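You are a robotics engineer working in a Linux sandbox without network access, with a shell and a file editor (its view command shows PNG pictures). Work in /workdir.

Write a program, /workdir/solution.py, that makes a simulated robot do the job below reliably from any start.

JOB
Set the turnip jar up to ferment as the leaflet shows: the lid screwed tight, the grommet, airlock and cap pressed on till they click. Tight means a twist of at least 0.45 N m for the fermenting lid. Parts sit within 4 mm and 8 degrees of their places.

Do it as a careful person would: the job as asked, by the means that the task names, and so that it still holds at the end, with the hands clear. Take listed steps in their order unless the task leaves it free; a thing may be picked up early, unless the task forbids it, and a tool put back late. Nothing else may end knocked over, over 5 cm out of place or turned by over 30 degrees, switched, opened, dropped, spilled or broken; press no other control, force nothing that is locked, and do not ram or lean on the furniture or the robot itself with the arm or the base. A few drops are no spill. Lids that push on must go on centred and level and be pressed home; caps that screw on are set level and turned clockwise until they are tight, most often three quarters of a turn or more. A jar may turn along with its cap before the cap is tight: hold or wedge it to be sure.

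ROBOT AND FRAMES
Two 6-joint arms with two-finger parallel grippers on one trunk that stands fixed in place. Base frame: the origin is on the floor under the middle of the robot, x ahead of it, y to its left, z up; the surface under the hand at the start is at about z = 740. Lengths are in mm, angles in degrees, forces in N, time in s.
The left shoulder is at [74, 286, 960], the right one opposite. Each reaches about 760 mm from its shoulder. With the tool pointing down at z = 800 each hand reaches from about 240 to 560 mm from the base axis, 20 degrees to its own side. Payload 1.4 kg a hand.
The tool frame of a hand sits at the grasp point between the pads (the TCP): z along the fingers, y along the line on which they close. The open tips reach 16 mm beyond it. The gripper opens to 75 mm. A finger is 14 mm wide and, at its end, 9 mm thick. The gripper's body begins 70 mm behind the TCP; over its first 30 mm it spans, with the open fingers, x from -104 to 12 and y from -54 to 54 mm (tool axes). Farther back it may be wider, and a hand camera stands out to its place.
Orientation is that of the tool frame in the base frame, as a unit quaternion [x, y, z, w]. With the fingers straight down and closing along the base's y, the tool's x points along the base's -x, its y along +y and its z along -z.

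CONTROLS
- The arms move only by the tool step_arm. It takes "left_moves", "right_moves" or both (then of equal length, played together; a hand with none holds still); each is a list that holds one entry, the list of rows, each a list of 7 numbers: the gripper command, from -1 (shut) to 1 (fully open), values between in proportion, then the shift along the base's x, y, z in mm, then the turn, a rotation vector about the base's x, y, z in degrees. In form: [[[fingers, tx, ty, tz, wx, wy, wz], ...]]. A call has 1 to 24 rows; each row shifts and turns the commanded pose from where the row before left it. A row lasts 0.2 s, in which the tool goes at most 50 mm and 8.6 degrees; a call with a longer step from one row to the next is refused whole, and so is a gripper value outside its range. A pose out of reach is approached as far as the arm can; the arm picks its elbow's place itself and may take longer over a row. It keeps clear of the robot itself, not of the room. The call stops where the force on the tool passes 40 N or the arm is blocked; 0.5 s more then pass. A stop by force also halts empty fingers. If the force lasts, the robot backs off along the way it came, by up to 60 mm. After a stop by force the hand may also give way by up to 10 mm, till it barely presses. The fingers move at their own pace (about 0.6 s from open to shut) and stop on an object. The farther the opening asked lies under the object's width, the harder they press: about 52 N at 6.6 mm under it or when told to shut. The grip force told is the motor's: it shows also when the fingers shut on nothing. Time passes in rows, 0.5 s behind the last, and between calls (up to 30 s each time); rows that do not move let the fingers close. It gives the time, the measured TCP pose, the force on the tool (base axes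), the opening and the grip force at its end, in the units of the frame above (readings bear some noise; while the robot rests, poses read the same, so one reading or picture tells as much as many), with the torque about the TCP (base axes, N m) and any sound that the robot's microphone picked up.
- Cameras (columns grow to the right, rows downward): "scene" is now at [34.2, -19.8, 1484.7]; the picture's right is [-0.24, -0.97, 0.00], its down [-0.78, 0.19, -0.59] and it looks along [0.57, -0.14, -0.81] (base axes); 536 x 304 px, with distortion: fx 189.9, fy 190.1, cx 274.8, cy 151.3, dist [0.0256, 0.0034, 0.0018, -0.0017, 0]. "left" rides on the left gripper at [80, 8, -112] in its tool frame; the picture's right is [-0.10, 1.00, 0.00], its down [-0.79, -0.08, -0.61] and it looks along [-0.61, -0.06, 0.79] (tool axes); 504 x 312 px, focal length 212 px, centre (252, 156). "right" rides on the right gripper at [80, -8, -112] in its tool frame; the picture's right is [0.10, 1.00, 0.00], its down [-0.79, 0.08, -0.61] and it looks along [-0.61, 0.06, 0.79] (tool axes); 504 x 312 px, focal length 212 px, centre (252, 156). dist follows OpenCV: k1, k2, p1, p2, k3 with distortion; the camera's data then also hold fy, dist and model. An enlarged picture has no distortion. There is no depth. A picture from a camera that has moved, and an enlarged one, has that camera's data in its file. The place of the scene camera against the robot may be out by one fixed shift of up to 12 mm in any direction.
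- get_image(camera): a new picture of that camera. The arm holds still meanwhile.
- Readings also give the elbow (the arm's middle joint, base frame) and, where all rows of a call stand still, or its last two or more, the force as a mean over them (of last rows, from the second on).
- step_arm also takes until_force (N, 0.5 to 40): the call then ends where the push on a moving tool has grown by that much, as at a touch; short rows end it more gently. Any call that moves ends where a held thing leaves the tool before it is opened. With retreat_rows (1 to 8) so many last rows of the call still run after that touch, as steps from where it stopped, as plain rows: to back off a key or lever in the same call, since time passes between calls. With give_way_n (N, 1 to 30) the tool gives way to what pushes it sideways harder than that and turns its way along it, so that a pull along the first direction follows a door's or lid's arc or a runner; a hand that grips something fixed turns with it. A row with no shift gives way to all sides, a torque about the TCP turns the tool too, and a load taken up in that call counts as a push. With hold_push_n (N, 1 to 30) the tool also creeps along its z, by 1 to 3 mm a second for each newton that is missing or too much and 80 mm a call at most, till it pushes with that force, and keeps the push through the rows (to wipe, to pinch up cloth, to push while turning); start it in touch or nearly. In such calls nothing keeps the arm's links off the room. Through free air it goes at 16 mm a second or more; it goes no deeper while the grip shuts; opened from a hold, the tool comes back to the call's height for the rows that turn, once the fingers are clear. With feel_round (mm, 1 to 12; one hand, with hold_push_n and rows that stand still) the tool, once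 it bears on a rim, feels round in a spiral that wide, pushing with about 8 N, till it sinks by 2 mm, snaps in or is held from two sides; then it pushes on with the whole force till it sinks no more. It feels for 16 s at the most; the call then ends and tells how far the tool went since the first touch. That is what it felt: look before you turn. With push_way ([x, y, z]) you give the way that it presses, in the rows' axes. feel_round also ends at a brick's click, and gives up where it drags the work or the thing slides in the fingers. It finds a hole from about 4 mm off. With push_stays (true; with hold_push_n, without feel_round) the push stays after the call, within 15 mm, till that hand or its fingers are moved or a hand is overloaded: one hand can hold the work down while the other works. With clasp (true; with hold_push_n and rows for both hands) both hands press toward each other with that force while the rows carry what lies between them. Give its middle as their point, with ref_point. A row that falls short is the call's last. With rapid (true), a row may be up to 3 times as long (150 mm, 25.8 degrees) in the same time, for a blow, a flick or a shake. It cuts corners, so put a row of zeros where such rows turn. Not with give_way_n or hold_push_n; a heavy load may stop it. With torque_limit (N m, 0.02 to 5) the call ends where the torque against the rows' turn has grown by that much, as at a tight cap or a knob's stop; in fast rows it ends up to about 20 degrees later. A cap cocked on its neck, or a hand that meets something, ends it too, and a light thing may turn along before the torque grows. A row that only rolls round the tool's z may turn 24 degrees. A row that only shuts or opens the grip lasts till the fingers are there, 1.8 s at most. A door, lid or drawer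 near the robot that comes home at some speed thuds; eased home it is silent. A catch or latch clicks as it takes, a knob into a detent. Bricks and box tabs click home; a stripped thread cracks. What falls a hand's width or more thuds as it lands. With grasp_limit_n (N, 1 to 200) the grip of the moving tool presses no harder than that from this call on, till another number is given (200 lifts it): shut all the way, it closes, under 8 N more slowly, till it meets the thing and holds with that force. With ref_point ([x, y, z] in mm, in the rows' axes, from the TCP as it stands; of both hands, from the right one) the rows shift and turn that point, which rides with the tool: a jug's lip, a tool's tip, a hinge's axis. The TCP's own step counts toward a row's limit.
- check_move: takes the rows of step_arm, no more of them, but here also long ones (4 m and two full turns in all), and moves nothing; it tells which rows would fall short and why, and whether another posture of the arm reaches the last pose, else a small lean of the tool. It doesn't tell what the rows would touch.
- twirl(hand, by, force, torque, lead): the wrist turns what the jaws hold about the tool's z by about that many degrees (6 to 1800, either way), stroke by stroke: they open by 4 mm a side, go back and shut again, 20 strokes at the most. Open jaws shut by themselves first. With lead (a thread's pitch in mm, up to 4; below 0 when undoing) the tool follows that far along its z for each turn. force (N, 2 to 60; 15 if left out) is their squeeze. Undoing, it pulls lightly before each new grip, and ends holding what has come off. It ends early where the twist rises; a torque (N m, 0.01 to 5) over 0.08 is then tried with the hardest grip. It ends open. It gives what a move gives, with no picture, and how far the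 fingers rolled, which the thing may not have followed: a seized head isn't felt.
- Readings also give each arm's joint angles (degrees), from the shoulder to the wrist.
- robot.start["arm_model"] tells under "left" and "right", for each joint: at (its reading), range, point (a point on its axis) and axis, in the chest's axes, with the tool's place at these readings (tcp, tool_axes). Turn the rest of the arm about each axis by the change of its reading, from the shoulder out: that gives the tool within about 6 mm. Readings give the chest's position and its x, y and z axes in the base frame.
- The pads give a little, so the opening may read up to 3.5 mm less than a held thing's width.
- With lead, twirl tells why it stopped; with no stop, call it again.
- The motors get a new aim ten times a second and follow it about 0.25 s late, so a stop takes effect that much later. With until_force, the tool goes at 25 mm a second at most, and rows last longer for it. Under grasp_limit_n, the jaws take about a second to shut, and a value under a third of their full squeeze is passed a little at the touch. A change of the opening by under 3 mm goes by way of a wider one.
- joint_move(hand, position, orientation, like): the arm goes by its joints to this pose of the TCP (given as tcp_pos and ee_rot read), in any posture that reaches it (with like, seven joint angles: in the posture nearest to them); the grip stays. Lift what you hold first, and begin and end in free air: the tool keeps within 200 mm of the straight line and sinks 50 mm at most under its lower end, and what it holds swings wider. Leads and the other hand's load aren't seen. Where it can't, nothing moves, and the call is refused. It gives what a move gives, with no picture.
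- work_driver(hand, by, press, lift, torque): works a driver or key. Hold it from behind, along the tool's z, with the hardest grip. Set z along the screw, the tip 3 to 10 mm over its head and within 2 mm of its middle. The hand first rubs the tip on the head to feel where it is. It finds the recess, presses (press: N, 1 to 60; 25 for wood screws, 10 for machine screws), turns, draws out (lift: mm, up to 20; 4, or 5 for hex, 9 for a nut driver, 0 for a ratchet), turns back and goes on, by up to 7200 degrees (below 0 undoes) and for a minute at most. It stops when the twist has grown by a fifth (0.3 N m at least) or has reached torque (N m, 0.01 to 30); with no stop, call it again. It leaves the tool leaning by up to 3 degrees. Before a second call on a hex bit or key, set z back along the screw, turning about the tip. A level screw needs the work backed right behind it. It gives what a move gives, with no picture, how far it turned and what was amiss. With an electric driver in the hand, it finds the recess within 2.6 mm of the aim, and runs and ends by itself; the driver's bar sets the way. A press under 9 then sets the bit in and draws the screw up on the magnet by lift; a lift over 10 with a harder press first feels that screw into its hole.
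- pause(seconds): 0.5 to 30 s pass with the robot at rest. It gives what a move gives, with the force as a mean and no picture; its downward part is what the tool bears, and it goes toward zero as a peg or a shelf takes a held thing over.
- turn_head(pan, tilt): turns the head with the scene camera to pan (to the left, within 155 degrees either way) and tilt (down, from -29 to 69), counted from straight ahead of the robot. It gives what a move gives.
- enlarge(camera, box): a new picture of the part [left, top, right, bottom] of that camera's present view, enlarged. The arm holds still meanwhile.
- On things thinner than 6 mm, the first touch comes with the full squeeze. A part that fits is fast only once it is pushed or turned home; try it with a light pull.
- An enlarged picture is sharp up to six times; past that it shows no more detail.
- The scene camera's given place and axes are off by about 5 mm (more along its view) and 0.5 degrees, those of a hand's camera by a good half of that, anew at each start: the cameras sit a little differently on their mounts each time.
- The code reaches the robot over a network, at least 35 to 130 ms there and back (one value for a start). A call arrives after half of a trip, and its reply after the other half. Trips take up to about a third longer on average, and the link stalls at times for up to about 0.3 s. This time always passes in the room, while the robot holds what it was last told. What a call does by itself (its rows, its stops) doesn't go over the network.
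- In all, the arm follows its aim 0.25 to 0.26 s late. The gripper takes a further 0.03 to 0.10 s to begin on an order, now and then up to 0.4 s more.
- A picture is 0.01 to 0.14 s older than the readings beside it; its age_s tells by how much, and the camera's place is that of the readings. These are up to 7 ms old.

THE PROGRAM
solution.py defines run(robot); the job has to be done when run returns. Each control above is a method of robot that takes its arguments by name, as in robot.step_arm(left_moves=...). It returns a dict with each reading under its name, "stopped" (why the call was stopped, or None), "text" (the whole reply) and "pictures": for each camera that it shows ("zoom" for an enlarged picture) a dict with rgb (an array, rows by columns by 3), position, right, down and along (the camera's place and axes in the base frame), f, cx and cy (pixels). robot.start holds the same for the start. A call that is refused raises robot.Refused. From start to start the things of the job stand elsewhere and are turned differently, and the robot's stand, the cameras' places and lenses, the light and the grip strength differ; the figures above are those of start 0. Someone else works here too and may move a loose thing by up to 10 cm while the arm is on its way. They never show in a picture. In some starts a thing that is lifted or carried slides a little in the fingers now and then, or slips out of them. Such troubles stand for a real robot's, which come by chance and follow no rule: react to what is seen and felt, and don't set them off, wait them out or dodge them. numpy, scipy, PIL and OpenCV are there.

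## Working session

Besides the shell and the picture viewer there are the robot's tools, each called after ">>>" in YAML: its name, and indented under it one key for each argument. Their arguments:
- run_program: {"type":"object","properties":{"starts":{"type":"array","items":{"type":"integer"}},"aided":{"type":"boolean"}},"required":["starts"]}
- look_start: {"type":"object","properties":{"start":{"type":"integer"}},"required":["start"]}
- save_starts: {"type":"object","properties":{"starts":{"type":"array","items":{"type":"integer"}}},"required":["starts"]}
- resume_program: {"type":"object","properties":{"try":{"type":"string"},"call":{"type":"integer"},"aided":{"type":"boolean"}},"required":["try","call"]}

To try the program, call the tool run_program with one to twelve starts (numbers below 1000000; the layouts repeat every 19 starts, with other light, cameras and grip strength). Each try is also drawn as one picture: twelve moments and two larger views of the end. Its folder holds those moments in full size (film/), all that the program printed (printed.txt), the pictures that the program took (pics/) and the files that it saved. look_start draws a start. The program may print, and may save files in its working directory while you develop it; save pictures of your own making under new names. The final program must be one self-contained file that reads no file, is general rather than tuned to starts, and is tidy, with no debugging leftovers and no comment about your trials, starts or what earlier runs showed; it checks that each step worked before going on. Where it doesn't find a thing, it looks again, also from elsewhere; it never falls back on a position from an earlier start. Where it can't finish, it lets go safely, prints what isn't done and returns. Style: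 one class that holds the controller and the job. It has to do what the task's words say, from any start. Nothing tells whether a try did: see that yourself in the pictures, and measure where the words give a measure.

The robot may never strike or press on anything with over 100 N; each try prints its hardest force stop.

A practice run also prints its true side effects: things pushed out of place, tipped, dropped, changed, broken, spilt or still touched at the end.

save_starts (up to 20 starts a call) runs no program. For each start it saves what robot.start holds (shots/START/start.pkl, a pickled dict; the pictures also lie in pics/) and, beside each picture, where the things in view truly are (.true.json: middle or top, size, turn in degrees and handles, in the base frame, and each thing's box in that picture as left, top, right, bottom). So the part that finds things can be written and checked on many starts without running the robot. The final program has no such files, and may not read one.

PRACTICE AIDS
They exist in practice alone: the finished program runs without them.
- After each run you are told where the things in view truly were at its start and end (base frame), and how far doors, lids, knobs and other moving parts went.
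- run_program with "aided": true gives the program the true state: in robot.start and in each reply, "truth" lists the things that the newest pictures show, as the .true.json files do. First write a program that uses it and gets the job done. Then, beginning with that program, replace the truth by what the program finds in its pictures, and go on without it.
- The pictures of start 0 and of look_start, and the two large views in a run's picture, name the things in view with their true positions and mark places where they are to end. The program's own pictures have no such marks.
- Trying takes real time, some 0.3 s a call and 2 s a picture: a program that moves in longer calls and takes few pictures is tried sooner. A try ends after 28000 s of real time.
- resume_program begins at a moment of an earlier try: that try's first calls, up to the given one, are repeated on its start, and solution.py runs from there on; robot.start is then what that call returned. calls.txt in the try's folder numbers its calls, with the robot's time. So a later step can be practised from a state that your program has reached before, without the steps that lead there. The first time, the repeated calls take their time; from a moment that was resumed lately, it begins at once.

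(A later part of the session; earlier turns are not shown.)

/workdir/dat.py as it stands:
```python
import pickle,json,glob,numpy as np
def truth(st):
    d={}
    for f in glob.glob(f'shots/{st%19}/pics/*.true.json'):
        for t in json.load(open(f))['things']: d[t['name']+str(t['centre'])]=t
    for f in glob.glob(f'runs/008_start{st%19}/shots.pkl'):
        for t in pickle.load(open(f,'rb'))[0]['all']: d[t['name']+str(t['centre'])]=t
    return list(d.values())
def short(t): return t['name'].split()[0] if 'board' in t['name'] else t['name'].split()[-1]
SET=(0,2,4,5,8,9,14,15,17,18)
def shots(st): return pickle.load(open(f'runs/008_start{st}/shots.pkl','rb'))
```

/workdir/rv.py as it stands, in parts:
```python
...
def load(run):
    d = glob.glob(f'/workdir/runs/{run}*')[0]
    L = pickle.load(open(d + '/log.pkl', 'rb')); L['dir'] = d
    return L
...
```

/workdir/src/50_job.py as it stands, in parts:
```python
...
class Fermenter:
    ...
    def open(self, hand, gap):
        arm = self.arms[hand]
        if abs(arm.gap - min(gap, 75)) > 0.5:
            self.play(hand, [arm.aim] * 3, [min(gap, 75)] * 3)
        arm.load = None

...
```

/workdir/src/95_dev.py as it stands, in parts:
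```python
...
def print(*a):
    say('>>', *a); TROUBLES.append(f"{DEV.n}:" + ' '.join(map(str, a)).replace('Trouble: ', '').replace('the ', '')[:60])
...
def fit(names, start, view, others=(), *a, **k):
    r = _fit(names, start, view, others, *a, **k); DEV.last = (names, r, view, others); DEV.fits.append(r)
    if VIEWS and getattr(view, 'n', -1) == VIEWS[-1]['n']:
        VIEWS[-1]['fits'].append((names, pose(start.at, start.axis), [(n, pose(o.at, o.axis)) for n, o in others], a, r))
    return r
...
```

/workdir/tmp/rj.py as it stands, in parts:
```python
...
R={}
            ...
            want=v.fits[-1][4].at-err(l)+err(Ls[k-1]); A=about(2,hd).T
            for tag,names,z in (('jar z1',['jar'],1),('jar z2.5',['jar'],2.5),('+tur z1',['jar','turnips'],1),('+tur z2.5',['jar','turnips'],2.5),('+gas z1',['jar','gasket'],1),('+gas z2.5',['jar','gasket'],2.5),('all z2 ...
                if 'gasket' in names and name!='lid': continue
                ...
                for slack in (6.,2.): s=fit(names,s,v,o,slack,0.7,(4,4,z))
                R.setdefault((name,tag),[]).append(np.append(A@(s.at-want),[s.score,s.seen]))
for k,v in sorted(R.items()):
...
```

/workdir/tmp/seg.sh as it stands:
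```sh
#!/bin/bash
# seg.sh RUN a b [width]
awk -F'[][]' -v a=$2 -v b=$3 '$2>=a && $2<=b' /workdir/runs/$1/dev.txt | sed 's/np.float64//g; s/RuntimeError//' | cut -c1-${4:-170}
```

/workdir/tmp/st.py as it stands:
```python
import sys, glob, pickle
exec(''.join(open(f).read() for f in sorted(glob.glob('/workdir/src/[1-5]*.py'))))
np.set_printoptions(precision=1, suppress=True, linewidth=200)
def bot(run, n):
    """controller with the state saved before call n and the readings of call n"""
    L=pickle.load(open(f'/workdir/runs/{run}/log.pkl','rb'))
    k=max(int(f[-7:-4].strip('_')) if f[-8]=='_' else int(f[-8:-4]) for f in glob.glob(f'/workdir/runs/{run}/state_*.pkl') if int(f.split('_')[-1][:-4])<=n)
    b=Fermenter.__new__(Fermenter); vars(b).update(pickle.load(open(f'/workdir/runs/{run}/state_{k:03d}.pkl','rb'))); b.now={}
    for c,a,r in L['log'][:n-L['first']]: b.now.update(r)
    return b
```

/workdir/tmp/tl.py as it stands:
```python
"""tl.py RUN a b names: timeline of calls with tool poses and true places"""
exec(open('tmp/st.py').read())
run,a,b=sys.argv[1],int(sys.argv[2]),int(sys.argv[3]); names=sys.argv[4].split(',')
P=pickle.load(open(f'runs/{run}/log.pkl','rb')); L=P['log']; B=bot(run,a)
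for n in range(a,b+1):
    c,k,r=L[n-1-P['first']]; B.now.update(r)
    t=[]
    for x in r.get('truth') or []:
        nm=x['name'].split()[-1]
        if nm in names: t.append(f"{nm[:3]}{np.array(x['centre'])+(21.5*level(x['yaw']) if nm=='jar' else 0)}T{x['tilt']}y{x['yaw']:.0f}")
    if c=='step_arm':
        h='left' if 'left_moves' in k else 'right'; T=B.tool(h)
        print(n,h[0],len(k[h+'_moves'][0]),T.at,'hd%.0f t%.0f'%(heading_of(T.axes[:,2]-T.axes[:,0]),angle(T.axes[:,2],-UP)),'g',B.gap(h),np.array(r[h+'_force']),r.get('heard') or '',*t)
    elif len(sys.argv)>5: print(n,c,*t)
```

```bash
cd /workdir && f() { tmp/seg.sh $1 $2 $3 190 | grep -v '^ \|^Trace\|^Value\|^$\|\] t$'; }; f 035_start9 325 412; python tmp/tl.py 035_start9 360 372 grommet,jar;  python tmp/tl.py 035_start9 388 394 grommet; f 035_start9 552 565;  python tmp/tl.py 035_start9 556 564 cap
```

```text
[327] inspect grommet sc0.88/1.00 [363.7 -47.9 751.2] T178.7 err[ 3.7 -7.9  1.2] T180 y145
[327] pick grommet hd30 left L3 a0 r0 tilt-130 cost29.4 to hd-90 STOPOVER [407.5 300.  760.9] [-0.  -1.   0.1]
[332] inspect grommet sc0.64/1.00 [361.3 -48.3 752.5] T167.0 err[ 1.3 -8.3  2.5] T180 y145
[338] grasp grommet gap 25.2 [ 1.8 -1.7  3.6] [-1.2, 0.2, 0.8]
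[340] load sc0.91/0.76 n1 gap 25.2 [-1.5 -0.6 10.3] phi-142 [364.2 -47.9 792.5] T179.2 err[ 2.2 -3.9  3.5] T179 y144
[340] onward left L3 a0 r0 tilt-140 cost35.3 to hd-0 STOPOVER [407.5 300.  758.6] [ 0.  0. -1.]
[343] load sc0.87/0.78 n1 gap 25.2 [-1.8 -0.8 10.6] phi-142 [404.3 298.4 787.3] T178.5 err[ 4.3 -1.6 -0.7] T179 y115
[347] --- step 5 grommet 764s cpu91
[359] survey gro_T179 cup bel cap jar [440.6  10.8 816.5] 91.0
[361] inspect grommet sc0.87/1.00 [406.6 301.8 758.3] T178.4 err[ 1.6 -0.2  0.3] T180 y114
[361] pick grommet hd133 left L3 a0 r0 tilt135 cost21.0 to hd0 STOPOVER [407.5 300.  760.9] [1.  0.  0.1]
[365] inspect grommet sc0.92/1.00 [406.4 302.5 757.9] T179.8 err[ 1.4  0.5 -0.1] T180 y114
[369] STOPPED stopped in row 14 (left hand): the force on the tool passed its limit at 40 N (the readings are from after the stop); the commanded pose is now the me
[369] RAISE grasp ('the left arm stopped: stopped in row 14 (left hand): the force on the tool passed its limit at 40 N (the readings are from after the sto sc0.92/1.00
[369] >> Trouble: the left arm stopped: stopped in row 14 (left hand): the force on the tool passed its limit at 40 N (the readings are from after the stop); the commanded pose is now the me
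[372] --- step 5 grommet 835s cpu123
[382] survey gro_T180 cup bel cap jar [440.6  10.8 816.5] 91.0
[384] inspect grommet sc0.87/1.00 [403.  298.5 758.2] T178.6 err[ 2.  -0.5  0.2] T180 y116
[384] pick grommet hd118 left L3 a0 r0 tilt135 cost22.2 to hd0 STOPOVER [407.5 300.  760.9] [1.  0.  0.1]
[388] inspect grommet sc0.92/1.00 [403.1 297.7 758.7] T179.0 err[ 2.1 -1.3  0.7] T180 y116
[393] RAISE grasp ('the fingers do not get down to the grommet') sc0.92/1.00
[393] >> Trouble: the fingers do not get down to the grommet
[396] --- step 5 grommet 908s cpu156
[406] survey gro_T179 cup bel cap jar [440.6  10.8 816.5] 91.0
[408] inspect grommet sc0.85/1.00 [408.  292.1 758.2] T179.9 err[ 4.  -2.9  0.2] T180 y115
[408] pick grommet hd0 left L3 a0 r0 tilt-130 cost26.8 to hd-90 STOPOVER [419.5 300.  760.9] [-0.  -1.   0.1]
[412] inspect grommet sc0.91/1.00 [407.3 293.3 758.3] T179.6 err[ 3.3 -1.7  0.3] T180 y115
360 l 20 [417.5 325.5 828.9] hd-23 t45 g 75.0 [1.  0.9 1.2]  jar[438.8  15.5 815. ]T0y-88 gro[405. 302. 758.]T180y114
362 l 3 [417.2 325.4 828.7] hd-47 t45 g 44.3 [-0.7 -0.4  0.1]  jar[438.8  15.5 815. ]T0y-88 gro[405. 302. 758.]T180y114
363 l 18 [400.6 305.8 791.1] hd152 t43 g 44.3 [-0.3 -0.5 -1.6]  jar[438.8  15.5 815. ]T0y-88 gro[405. 302. 758.]T180y114
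364 l 12 [406.5 310.1 793.5] hd102 t44 g 44.3 [ 0.   1.2 -0.7]  jar[438.8  15.5 815. ]T0y-88 gro[405. 302. 758.]T180y114
366 l 18 [408.9 312.6 780.3] hd-107 t47 g 44.1 [-1.4  1.   8.1]  jar[438.8  15.5 815. ]T0y-88 gro[406. 302. 758.]T180y114
367 l 14 [408.7 312.5 779.7] hd-86 t47 g 44.1 [-1.8  5.7 17.5]  jar[438.8  15.5 815. ]T0y-88 gro[406. 302. 758.]T180y114
368 l 14 [408.7 312.  778.2] hd-98 t47 g 44.1 [-4.4  6.3 23.9]  jar[438.8  15.5 815. ]T0y-88 gro[406. 301. 758.]T180y114
369 l 19 [410.2 312.6 781.1] hd-108 t48 g 44.2 [-0.8  1.8  6.1]  jar[438.8  15.5 815. ]T0y-88 gro[406. 301. 758.]T180y114
370 l 3 [410.2 312.7 781.6] hd-108 t48 g 44.0 [-0.2  1.2  4.8]  jar[438.8  15.5 815. ]T0y-88 gro[406. 301. 758.]T180y114
371 l 3 [410.8 312.7 781.7] hd-104 t48 g 58.2 [-0.1  1.2  3.8]  jar[438.8  15.5 815. ]T0y-88 gro[402. 299. 758.]T180y115
372 l 10 [409.5 311.5 824.9] hd-110 t48 g 58.1 [ 0.7  1.4 -0.9]  jar[438.8  15.5 815. ]T0y-88 gro[401. 299. 758.]T180y116
389 l 17 [409.7 305.4 780.4] hd-89 t46 g 43.8 [-1.8  0.9  4.2]  gro[401. 299. 758.]T180y116
390 l 14 [409.9 305.8 780.2] hd-108 t47 g 43.8 [-2.   2.2 10.3]  gro[401. 299. 758.]T180y116
391 l 14 [409.5 305.6 778.2] hd-101 t46 g 43.7 [-3.2  2.9 14.5]  gro[401. 299. 758.]T180y116
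392 l 18 [410.9 306.2 778.4] hd-115 t47 g 43.6 [-0.4  6.1 19.6]  gro[401. 299. 758.]T180y116
393 l 11 [410.8 306.3 778.2] hd-109 t47 g 43.6 [-1.2  4.7 21. ]  gro[401. 299. 758.]T180y116
394 l 3 [410.6 306.  780. ] hd-115 t47 g 43.7 [-2.6  3.  14. ]  gro[401. 299. 758.]T180y116
[554] inspect cap sc0.87/1.00 [531.5 -48.  746.9] T0.0 err[ 1.5 -5.  -0.1] T0 y-98
[554] pick cap hd90 right L2 a0 r0 tilt45 cost2.0 to hd40 
[558] inspect cap sc0.87/1.00 [530.5 -46.  747.4] T0.0 err[ 0.5 -3.   0.4] T0 y-98
[563] RAISE grasp ('the fingers do not get down to the cap') sc0.87/1.00
[563] >> Trouble: the fingers do not get down to the cap
556 r 10 [531.7 -54.9 773.6] hd90 t45 g 59.8 [ 1.3 -0.6 -1. ]  cap[530. -43. 747.]T0y-98
557 r 13 [535.  -51.8 781. ] hd90 t45 g 59.8 [-3.7 -1.2 -0.2]  cap[530. -43. 747.]T0y-98
559 r 15 [535.6 -48.7 770.1] hd90 t46 g 59.9 [-1.  -0.9 -0.3]  cap[530. -43. 747.]T0y-98
560 r 12 [534.5 -50.  767.4] hd90 t46 g 59.9 [-1.2 -0.4  0. ]  cap[530. -43. 747.]T0y-98
561 r 11 [533.3 -50.5 766. ] hd90 t45 g 59.9 [ 6.4 -0.3  0.9]  cap[530. -43. 747.]T0y-98
562 r 14 [533.3 -49.4 764.4] hd90 t46 g 59.8 [ 1.9 -1.4  3.4]  cap[530. -43. 747.]T0y-98
563 r 11 [533.5 -49.  763.9] hd90 t46 g 59.9 [-2.  -2.7  2.9]  cap[530. -43. 747.]T0y-98
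564 r 3 [533.7 -49.  764.1] hd90 t46 g 59.9 [-3.2 -2.3  1. ]  cap[530. -43. 747.]T0y-98
```

```bash
cd /workdir && sed -n '/^def rest_poses/,/^def /p;/^def resting_guesses/,/^def /p' src/[23]*.py | head -60; python - <<'E'
from dat import *
for st in (9,15,18):
    print(st,[(t['centre'],t['tilt'],t['yaw']) for t in truth(st) if short(t)=='grommet'])
E
f() { tmp/seg.sh $1 $2 $3 190 | grep -v '^ \|^Trace\|^Value\|^$\|\] t$'; }; f 035_start9 413 462 | cut -c1-150;  f 035_start9 575 592
```

```text
def rest_poses(name):
    """The ways a part can rest on a level surface: tilt of its axis, and height of its middle."""
    section = SHAPES[name].section
    hull = cv2.convexHull(np.float32(np.vstack([section, section * [-1, 1]])))[:, 0]
    found = []
    for a, b in zip(hull, np.roll(hull, -1, 0)):
        along = unit(b - a)
        down = np.array([along[1], -along[0]])
        if a @ along < -1 and b @ along > 1 and down[0] > -1e-6:
            found.append((round(float(np.degrees(np.arctan2(abs(down[0]), -down[1])))), float(a @ down)))
    return [rest for rest in sorted(found, key=lambda rest: (rest[0] > 0, -rest[0]))
            if name != 'weight' or rest[0] < 180]


def resting_guesses(name, eye, through, ground):
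def resting_guesses(name, eye, through, ground):
    """Poses in which a part could rest on the ground, with its middle on the ray through a point."""
    guesses = []
    for tilt, height in rest_poses(name):
        middle = eye + (through - eye) * (ground + height - eye[2]) / (through[2] - eye[2])
        for heading in range(0, 360, 45) if 0 < tilt < 180 else [0]:
            guesses.append(pose(middle, turn([0, 0, heading]) @ turn([0, tilt, 0]) @ UP))
    return guesses


def top_view(pictures, table_colour):
9 [([360.0, -40.0, 750.0], 180, 145.0)]
15 [([279.0, -389.0, 751.0], 60, -72.0)]
18 [([566.0, -349.0, 752.0], 61, 126.0)]
[415] grasp grommet gap 24.9 [0.8 0.1 1.1] [-0.9, 1.2, 0.2]
[417] load sc0.93/0.78 n1 gap 24.9 [-0.6 -0.3  8. ] phi-129 [412.2 293.1 806.4] T179.6 err[ 4.2 -1.9 -0.6] T179 y115
[417] onward left L3 a0 r0 tilt-125 cost16.0 to hd90 STOPOVER [419.5 300.  760.9] [-0.  -1.   0.1]
[420] load sc0.93/0.76 n1 gap 24.8 [-1.   0.1  7.7] phi-130 [413.2 300.  786.4] T82.6 err[ 1.2  0.  -1.6] T83 y176
[424] --- step 5 grommet 1003s cpu201
[436] survey gro_T90 cup bel cap jar [440.6  10.8 816.5] 92.0
[439] inspect grommet sc0.84/1.00 [429.6 297.8 759.4] T89.8 err[-0.4 -2.2 -1.6] T90 y-179
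[439] pick grommet hd-90 left L3 a0 r0 tilt55 cost5.6 to hd-40 
[443] inspect grommet sc0.92/1.00 [430.3 297.1 760.7] T88.8 err[ 0.3 -2.9 -0.3] T90 y-179
[446] grasp grommet gap 24.6 [0.7 0.1 2.1] [-1.4, 1.6, -0.1]
[448] load sc0.93/0.70 n1 gap 24.6 [ 2.9 -0.2 11.7] phi54 [432.3 296.4 804.2] T88.0 err[ 0.3 -3.6  0.2] T90 y-179
[448] onward left L3 a0 r0 tilt55 cost4.3 to hd-40 
[450] sight lid sc0.87/1.00 [441.6  11.5 896.4] T0.7 err[ 2.6 -4.5  1.4] T0 y101
[453] load sc0.92/0.71 n1 gap 24.6 [ 3.  -0.2 12.5] phi54 [442.4   9.6 938.1] T0.6 err[ 3.4 -4.4  2.1] T2 y172
[454] refit lid sc0.80/0.90 [442.1  11.6 896.7] T0.9 err[ 3.1 -4.4  1.7] T0 y101 
[456] enter True [0.2 0.5 3.8] 10.5
[576] survey cap jar [436.    4.1 813.7] 90.0
[578] inspect cap sc0.93/1.00 [531.3 -47.5 747.1] T0.0 err[ 1.3 -4.5  0.1] T0 y-98
[578] pick cap hd90 right L2 a0 r0 tilt45 cost4.8 to hd40 
[582] inspect cap sc0.86/1.00 [531.1 -47.4 747.3] T0.0 err[ 1.1 -4.4  0.3] T0 y-98
[585] grasp cap gap 41.0 [ 0.1 -0.2  0.5] [1.3, -0.8, 1.4]
[587] load sc0.90/0.69 n1 gap 41.0 [ 3.  -0.5  9.9] phi45 [528.4 -49.5 783.2] T1.0 err[ 1.4 -5.5  1.2] T1 y-98
[587] onward right L2 a0 r0 tilt45 cost0.4 to hd40 
[590] sight lid sc0.82/0.82 [429.3   2.6 897.3] T0.7 err[ 2.3 -6.4  2.3] T0 y95
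```

```bash
cd /workdir && cat tmp/clr.py | head -30; python tmp/clr.py 035_start9 366 368;python tmp/clr.py 035_start9 390 391; python tmp/clr.py 035_start9 560 563; python tmp/clr.py 035_start9 584 585;  python rv.py 035_start9 365 558 582; sed -n '/^PEGS/,/^$/p' src/*.py
```

```text
exec(open('tmp/st.py').read())
run=sys.argv[1]; L=pickle.load(open(f'runs/{run}/log.pkl','rb'))
for n in range(int(sys.argv[2]),int(sys.argv[3])+1):
    c,k,r=L['log'][n-1-L['first']]
    if c!='step_arm': continue
    b=bot(run,n); h='left' if 'left_moves' in k else 'right'
    for a in b.arms.values(): a.load=None
    balls=hand_balls(b.gap(h)); place=forward(h,b.joints(h)[None],b.cameras[h].error)
    obs=b.obstacles(h); cl=np.array([clearances(place,balls,[o])[0] for o in obs]); i,j=np.unravel_index(cl.argmin(),cl.shape)
    ax=place.axes[0]
    print(n,h,len(k[h+'_moves'][0]),place.at[0],'hd%.0f t%.0f'%(heading_of(-ax[:,0]+ax[:,2]),angle(ax[:,2],-UP)),r[h+'_force'],'room%.0f'%cl.min(),obs[i].at,obs[i].half,balls[j] if j<len(balls) else 'forearm',r.get('heard') or '',(r.get('stopped') or '')[:20])
366 left 18 [408.9 312.6 780.3] hd-107 t47 [-1.4, 1.0, 8.1] room6 [409.4 300.3 758.7] [13.  10.7] [-3.  26.6 11.5  4.5]  
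367 left 14 [408.7 312.5 779.7] hd-86 t47 [-1.8, 5.7, 17.5] room6 [409.4 300.3 758.7] [13.  10.7] [-3.  26.6 11.5  4.5]  
368 left 14 [408.7 312.  778.2] hd-98 t47 [-4.4, 6.3, 23.9] room6 [409.4 300.3 758.7] [13.  10.7] [-3.  26.6 11.5  4.5]  
390 left 14 [409.9 305.8 780.2] hd-108 t47 [-2.0, 2.2, 10.3] room7 [406.4 302.5 757.9] [13.  10.7] [-3.  26.4 11.5  4.5]  
391 left 14 [409.5 305.6 778.2] hd-101 t46 [-3.2, 2.9, 14.5] room7 [406.4 302.5 757.9] [13.  10.7] [-3.  26.4 11.5  4.5]  
560 right 12 [534.5 -50.  767.4] hd90 t46 [-1.2, -0.4, 0.0] room7 [532.2 -48.5 746.9] [21.  7.] [ 3.  34.5 11.5  4.5]  
561 right 11 [533.3 -50.5 766. ] hd90 t45 [6.4, -0.3, 0.9] room7 [436.    4.1 803.2] [52.  64.5] [-85.  42. -70.  13.]  
562 right 14 [533.3 -49.4 764.4] hd90 t46 [1.9, -1.4, 3.4] room7 [436.    4.1 803.2] [52.  64.5] [-85.   41.9 -70.   13. ]  
563 right 11 [533.5 -49.  763.9] hd90 t46 [-2.0, -2.7, 2.9] room7 [436.    4.1 803.2] [52.  64.5] [-85.  42. -70.  13.]  
584 right 13 [530.4 -53.  756.7] hd90 t45 [-0.5, 0.2, 0.3] room2 [716.5   0.  690. ] [500. 900.  50.] [  3.  -34.4  11.5   4.5]  
585 right 6 [530.4 -53.1 756.6] hd90 t45 [1.3, -0.8, 1.4] room-1 [530.5 -46.  747.4] [21.  7.] [  3.  -25.   11.5   4.5]  
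PEGS = (((-70, 60), 14, 13), ((-70, -10), 11, 21), ((-70, -80), 8, 10))
```

View /workdir/tmp/a.png

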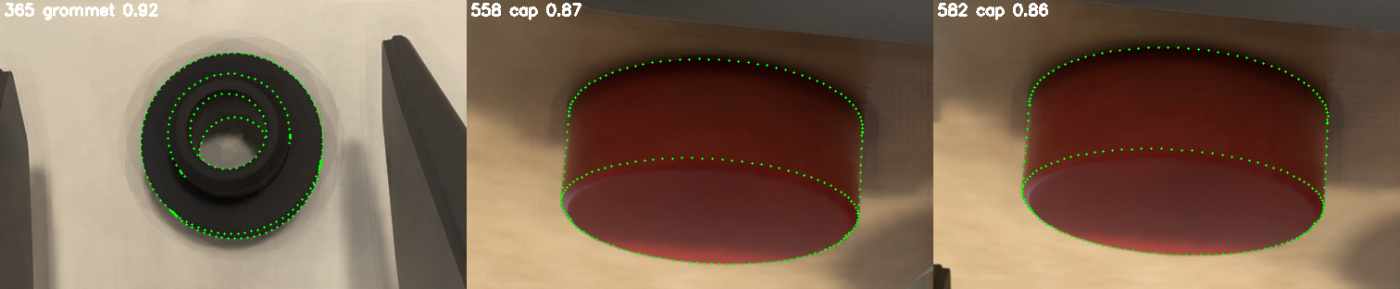

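```bash
cd /workdir && for n in follower weight gasket lid grommet cup bell cap; do echo -n "$n: "; grep -h "confirm $n" runs/03[15]*/dev.txt runs/024*/dev.txt | grep -v RAISE | awk '{printf "%s ", substr($4,3)}'; echo; done; python - <<'E'
import pickle,glob,numpy as np
F=[]
for d in glob.glob('runs/035_*'):
    L=pickle.load(open(d+'/log.pkl','rb'))['log']
    for n,(c,a,r) in enumerate(L[:-1]):
        if c=='step_arm' and L[n+1][0]=='enlarge':
            h='left' if 'left_moves' in a else 'right'; R=np.array(a[h+'_moves'][0])
            if len(R)>8 and (np.sign(R[-7:-1,3]*R[-8:-2,3])<0).sum()>=1 and abs(R[-4:,1:4]).max()>3 and np.sign(R[-1,3])!=np.sign(R[-5:-1,3]).sum()/4: F.append(r[h+'_force'])
F=np.array(F); print(len(F),np.percentile(F,[0,2,50,98,100],axis=0).round(1))
E
```

```text
follower: 0.89/0.60 0.94/0.88 0.91/0.81 0.94/0.83 0.95/0.46 0.93/0.58 0.98/0.62 0.96/0.99 0.96/0.74 0.94/0.85 0.97/0.78 
weight: 0.71/0.87 0.81/0.86 0.70/0.85 0.74/0.84 0.69/0.88 0.79/0.90 0.69/0.86 0.74/0.88 0.75/0.64 0.82/0.85 0.65/0.83 0.78/0.76 0.68/0.83 0.74/0.85 0.67/0.88 0.81/0.87 0.64/0.87 0.76/0.89 0.71/0.88 0.80/0.88 0.70/0.79 0.78/0.84 
gasket: 0.39/1.00 0.92/0.99 0.94/0.95 0.93/0.96 0.93/1.00 0.94/1.00 0.93/1.00 0.92/0.99 0.87/1.00 0.94/0.98 0.95/0.98 
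lid: 0.80/0.79 0.80/0.73 0.82/0.97 0.80/0.93 0.78/0.88 0.81/0.84 0.79/0.87 0.77/0.97 0.76/0.90 0.84/0.94 0.80/0.79 
grommet: 0.88/0.90 0.93/0.78 0.92/0.76 0.94/0.89 0.93/0.89 0.92/0.80 0.93/0.89 0.90/0.90 0.94/0.87 
cup: 0.81/0.73 0.80/0.98 0.79/0.98 0.85/0.78 0.81/0.99 0.77/0.92 0.83/0.94 0.86/0.95 
bell: 0.88/0.70 0.81/1.00 0.77/1.00 0.83/1.00 0.88/0.54 0.88/0.67 0.85/0.83 0.83/1.00 
cap: 0.91/1.00 0.94/1.00 0.90/1.00 0.92/1.00 0.90/1.00 0.91/1.00 0.92/1.00 0.92/1.00 
135 [[-7.6 -5.5 -4. ]
 [-5.3 -3.  -2.8]
 [-0.1 -0.1 -0.5]
 [ 5.6  3.3  1.9]
 [ 6.5  3.9  2.4]]
```

```bash
cd /workdir && grep -l "confirm gasket sc0.39" runs/*/dev.txt; n=$(grep "confirm gasket" runs/031_start0/dev.txt | cut -d']' -f1 | tr -d '['); tmp/seg.sh 031_start0 $((n-14)) 245 190; python rv.py 031_start0 $n 235
```

```text
runs/031_start0/dev.txt
[200] load sc0.97/0.87 n1 gap 9.2 [ 3.9 39.7 15.1] phi35 [552.5  15.  905.9] T0.2 err[2.5 2.  1.9] T1 y-113
[201] refit jar sc0.74/0.54 [552.   16.6 816.8] T0.9 err[2.5 0.5 1.8] T0 y78 
[208]   lean 3.0 2.5 [ 3.3  5.8 -0. ] [-3.0, 2.6, 0.0] [555.2  23.  893. ] T1.1 err[ 1.2 -1.  -2. ] T6 y-111
[208] enter True [3.3 5.8 2.5] 7.5
[210]   lean 4.0  [2.9 5.7 2.4] [-0.4, 1.5, 1.8] [554.8  22.8 892.9] T1.0 err[ 0.8 -0.2 -2.1] T6 y-111
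[214] refit jar sc0.69/0.19 [550.4  15.2 817.9] T0.2 err[ 0.9 -0.8  2.9] T0 y78 
[214] confirm gasket sc0.39/1.00 off [2.  5.4 5.8] [552.4  20.6 896.8] T6.1 err[-1.6 -3.4  2.8] T13 y-110 high sc0.40/1.00 [1.1 5.7 6.2]
[214] --- step 4 lid 409s cpu56
[220] inspect lid sc0.84/1.00 [ 618.  -349.5  758.5] T6.2 err[ 5.  -3.5 -4.5] T6 y91
[220] pick lid hd-10 right L12 a0 r0 tilt40 cost-1.3 to hd30 
[224] inspect lid sc0.85/1.00 [ 617.1 -350.3  758.6] T6.3 err[ 4.1 -4.3 -4.4] T6 y91
[227] grasp lid gap 50.8 [-0.2 -0.   0.9] [0.6, 1.1, -0.3]
[229] load sc0.87/0.86 n1 gap 50.8 [10.2 -0.  16.7] phi40 [ 604.4 -349.4  776.8] T9.0 err[ 2.4 -5.4 -2.2] T9 y91
[229] onward right L12 a0 r0 tilt40 cost0.3 to hd30 
[231] sight gasket sc0.89/0.74 [556.3  22.8 894.1] T13.5 err[ 2.3 -1.2  0.1] T13 y-110
[234] load sc0.81/0.87 n1 gap 50.8 [ 9.8 -0.4 17.1] phi40 [554.2  20.1 919.7] T1.1 err[ 3.2 -1.9 -1.3] T2 y131
[235] refit jar sc0.47/0.26 [552.6  14.7 821.1] T0.5 err[ 3.1 -1.3  6.1] T0 y78 
[237] load sc0.83/0.87 n1 gap 50.8 [ 9.9 -0.4 16.9] phi40 [552.7  14.8 924.5] T0.2 err[ 4.7 -3.2 -1.5] T1 y131
[238] refit jar sc0.50/0.24 [553.2  13.4 820.6] T0.6 err[ 3.8 -2.6  5.6] T0 y78 
[241] enter True [1.  0.4 9.1] 16.0
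[243]   lean 4.0  [-1.6 -1.7 -8.3] [-5.0, -3.3, -1.3] [551.2  11.7 898.6] T1.5 err[ 3.2 -3.3 -2.4] T0 y131
```

View /workdir/tmp/a.png

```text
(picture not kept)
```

```bash
cd /workdir && diff -rq src tmp/src_ctx7; grep -n "placed\|def bring_over\|def confirm\|def grasp\|def ease\|def seek" src/5*.py; sed -n '/^def best_fit/,/^def /p;/^def around/,/^def /p;/^def project/,/^def /p;/^def in_sight/,/^def /p;/^def stacked/,/^def /p;/^def lens_of/,/^def /p' src/[23]*.py | grep -v '^$'
```

```text
Files src/40_arm.py and tmp/src_ctx7/40_arm.py differ
Files src/50_job.py and tmp/src_ctx7/50_job.py differ
Files src/52_job.py and tmp/src_ctx7/52_job.py differ
Files src/95_dev.py and tmp/src_ctx7/95_dev.py differ
src/50_job.py:114:    def ease(self, hand, at, axes, step=3.5, within=np.inf, free=True):
src/50_job.py:441:    def seek(self, names):
src/52_job.py:53:    def grasp(self, hand, thing, hold, axes, fixed=False):
src/52_job.py:156:    def bring_over(self, hand, axes, meet):
src/52_job.py:281:    def confirm(self, hand, name, meet, clicked):
def lens_of(picture):
    """The camera that took a picture."""
    return Data(eye=np.array(picture['position'], float), size=np.array(picture['rgb'].shape[1::-1]),
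                axes=np.array([picture['right'], picture['down'], picture['along']], float), f=picture['f'],
                centre=np.array([picture['cx'], picture['cy']]) - 0.5)
def make_view(picture, table_colour):
def project(view, points):
    local = (np.asarray(points) - view.eye) @ view.axes.T
    return view.centre + view.f * local[..., :2] / np.maximum(local[..., 2:], 1.0)
def ray(view, pixel):
def in_sight(view, pixels, border=3):
    inside = ((pixels > border) & (pixels < view.size - 1 - border)).all(-1)
    return inside & (sample(view.hidden, pixels) < 0.3)
def alike(view, name):
def stacked(names, at):
    """Names and poses of parts that sit in their places on one another, from the pose of the first."""
    return [(name, pose(at.at + (SEATS[name] - SEATS[names[0]]) * at.axis, at.axis)) for name in names]
def edge_lines(names, at, view, others, tilts, reach):
def around(name, at, margin):
    """Points that enclose a part with a margin."""
    return np.vstack([ring_points(name, at) + way for way in margin * np.vstack([np.eye(3), -np.eye(3)])])
def patches(name, view, allowed):
def best_fit(name, guesses, view, others=(), slack=6.0, height=4.0, favour=0.03, enough=np.inf):
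    """The best of the fits from several guesses; those that rest as the first does are favoured."""
    best = None
    for guess in guesses:
        found = fit(name, guess, view, others, slack, lean=15.0, play=(30.0, 30.0, height))
        found.merit = found.evidence / max(found.seen, 0.6) - favour * (angle(guess.axis, guesses[0].axis) > 30)
        if best is None or found.merit > best.merit:
            best = found
        if best.score > enough:
            break
    return best
def allowed_ground(view, leaflet, edge):
```

```bash
cd /workdir && cat runs/*/dev.txt | grep STOPPED | sed 's/^\[[0-9]*\] //; s/row [0-9]*//' | cut -c1-110 | sort | uniq -c | sort -rn | head; cat runs/*/dev.txt | grep HEARD | awk '{print $3,$4}' | sed 's/\[.*//' | sort | uniq -c; python - <<'E'
s=open('tmp/rj.py').read()
a=s.index("            for tag,names,z in"); b=s.index("                R.setdefault")
s=s[:a]+'''            if name=='lid' and '031_start0' in d: continue
            for tag,seq,z in (('jar z1',[['jar']]*2,1),('tur,jar',[['jar','turnips'],['jar']],2.5),('tur,tur',[['jar','turnips']]*2,2.5),('gas,gas',[['jar','gasket']]*2,2.),('tur,gas',[['jar','turnips'],['jar','gasket']],2.5)):
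                if 'gas' in tag and name!='lid': continue
                s=start
                for slack,names in zip((6.,2.),seq): s=fit(names,s,v,[x for x in others if x[0] not in names],slack,0.7,(4,4,z))
'''+s[b:]
open('tmp/rj.py','w').write(s)
E
python tmp/rj.py
```

```text
     29 STOPPED stopped in  (right hand): the arm was blocked; the commanded pose is now the measured one
     22 STOPPED stopped in  (left hand): the arm was blocked; the commanded pose is now the measured one
      3 STOPPED stopped in  (right hand): the arm was blocked (hand on something outside); the commanded pose is now t
      3 STOPPED stopped in  (left hand): the force on the tool passed its limit at 40 N (the readings are from after t
      1 STOPPED stopped in  (right hand): the force on the tool passed its limit at 40 N (the readings are from after 
     49 pop 
      1 pop, pop
      1 pop, snap
     75 snap 
      4 snap, pop
      1 thud 
('follower', 'jar z1') 9 mean [ 1.8 -0.2 -1.6] sd [2.  1.6 1.1] max [7.3 3.2 4.5] score 0.69 min 0.53 seen 0.37
('follower', 'tur,jar') 9 mean [ 1.2 -0.  -0.6] sd [0.7 1.3 0.4] max [2.6 1.9 1. ] score 0.70 min 0.57 seen 0.37
('follower', 'tur,tur') 9 mean [ 1.   0.  -0.5] sd [0.9 1.1 0.5] max [2.7 1.5 1.3] score 0.60 min 0.51 seen 0.34
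('gasket', 'jar z1') 9 mean [ 0.3 -0.6 -0. ] sd [0.6 0.6 0.4] max [1.2 1.5 0.7] score 0.72 min 0.60 seen 0.56
('gasket', 'tur,jar') 9 mean [ 0.3 -0.6  0.1] sd [0.6 0.6 0.6] max [1.3 1.6 1.5] score 0.72 min 0.61 seen 0.56
('gasket', 'tur,tur') 9 mean [ 0.1 -0.7  0.4] sd [0.8 0.6 0.8] max [1.6 1.7 1.9] score 0.58 min 0.47 seen 0.51
('lid', 'gas,gas') 7 mean [ 1.4  0.6 -0.1] sd [1.3 0.7 0.9] max [2.9 1.4 1.5] score 0.83 min 0.74 seen 0.19
('lid', 'jar z1') 7 mean [ 1.3  0.7 -0.2] sd [1.2 0.6 0.8] max [3.1 1.3 1.4] score 0.72 min 0.53 seen 0.23
('lid', 'tur,gas') 7 mean [1.2 0.6 0.4] sd [1.1 0.7 0.8] max [2.1 1.3 1.5] score 0.82 min 0.74 seen 0.18
('lid', 'tur,jar') 7 mean [1.  0.6 1.1] sd [1.  0.7 0.2] max [2.1 1.3 1.5] score 0.82 min 0.69 seen 0.24
('lid', 'tur,tur') 7 mean [1.  0.5 1.1] sd [1.  0.7 0.2] max [1.9 1.2 1.4] score 0.64 min 0.55 seen 0.24
```

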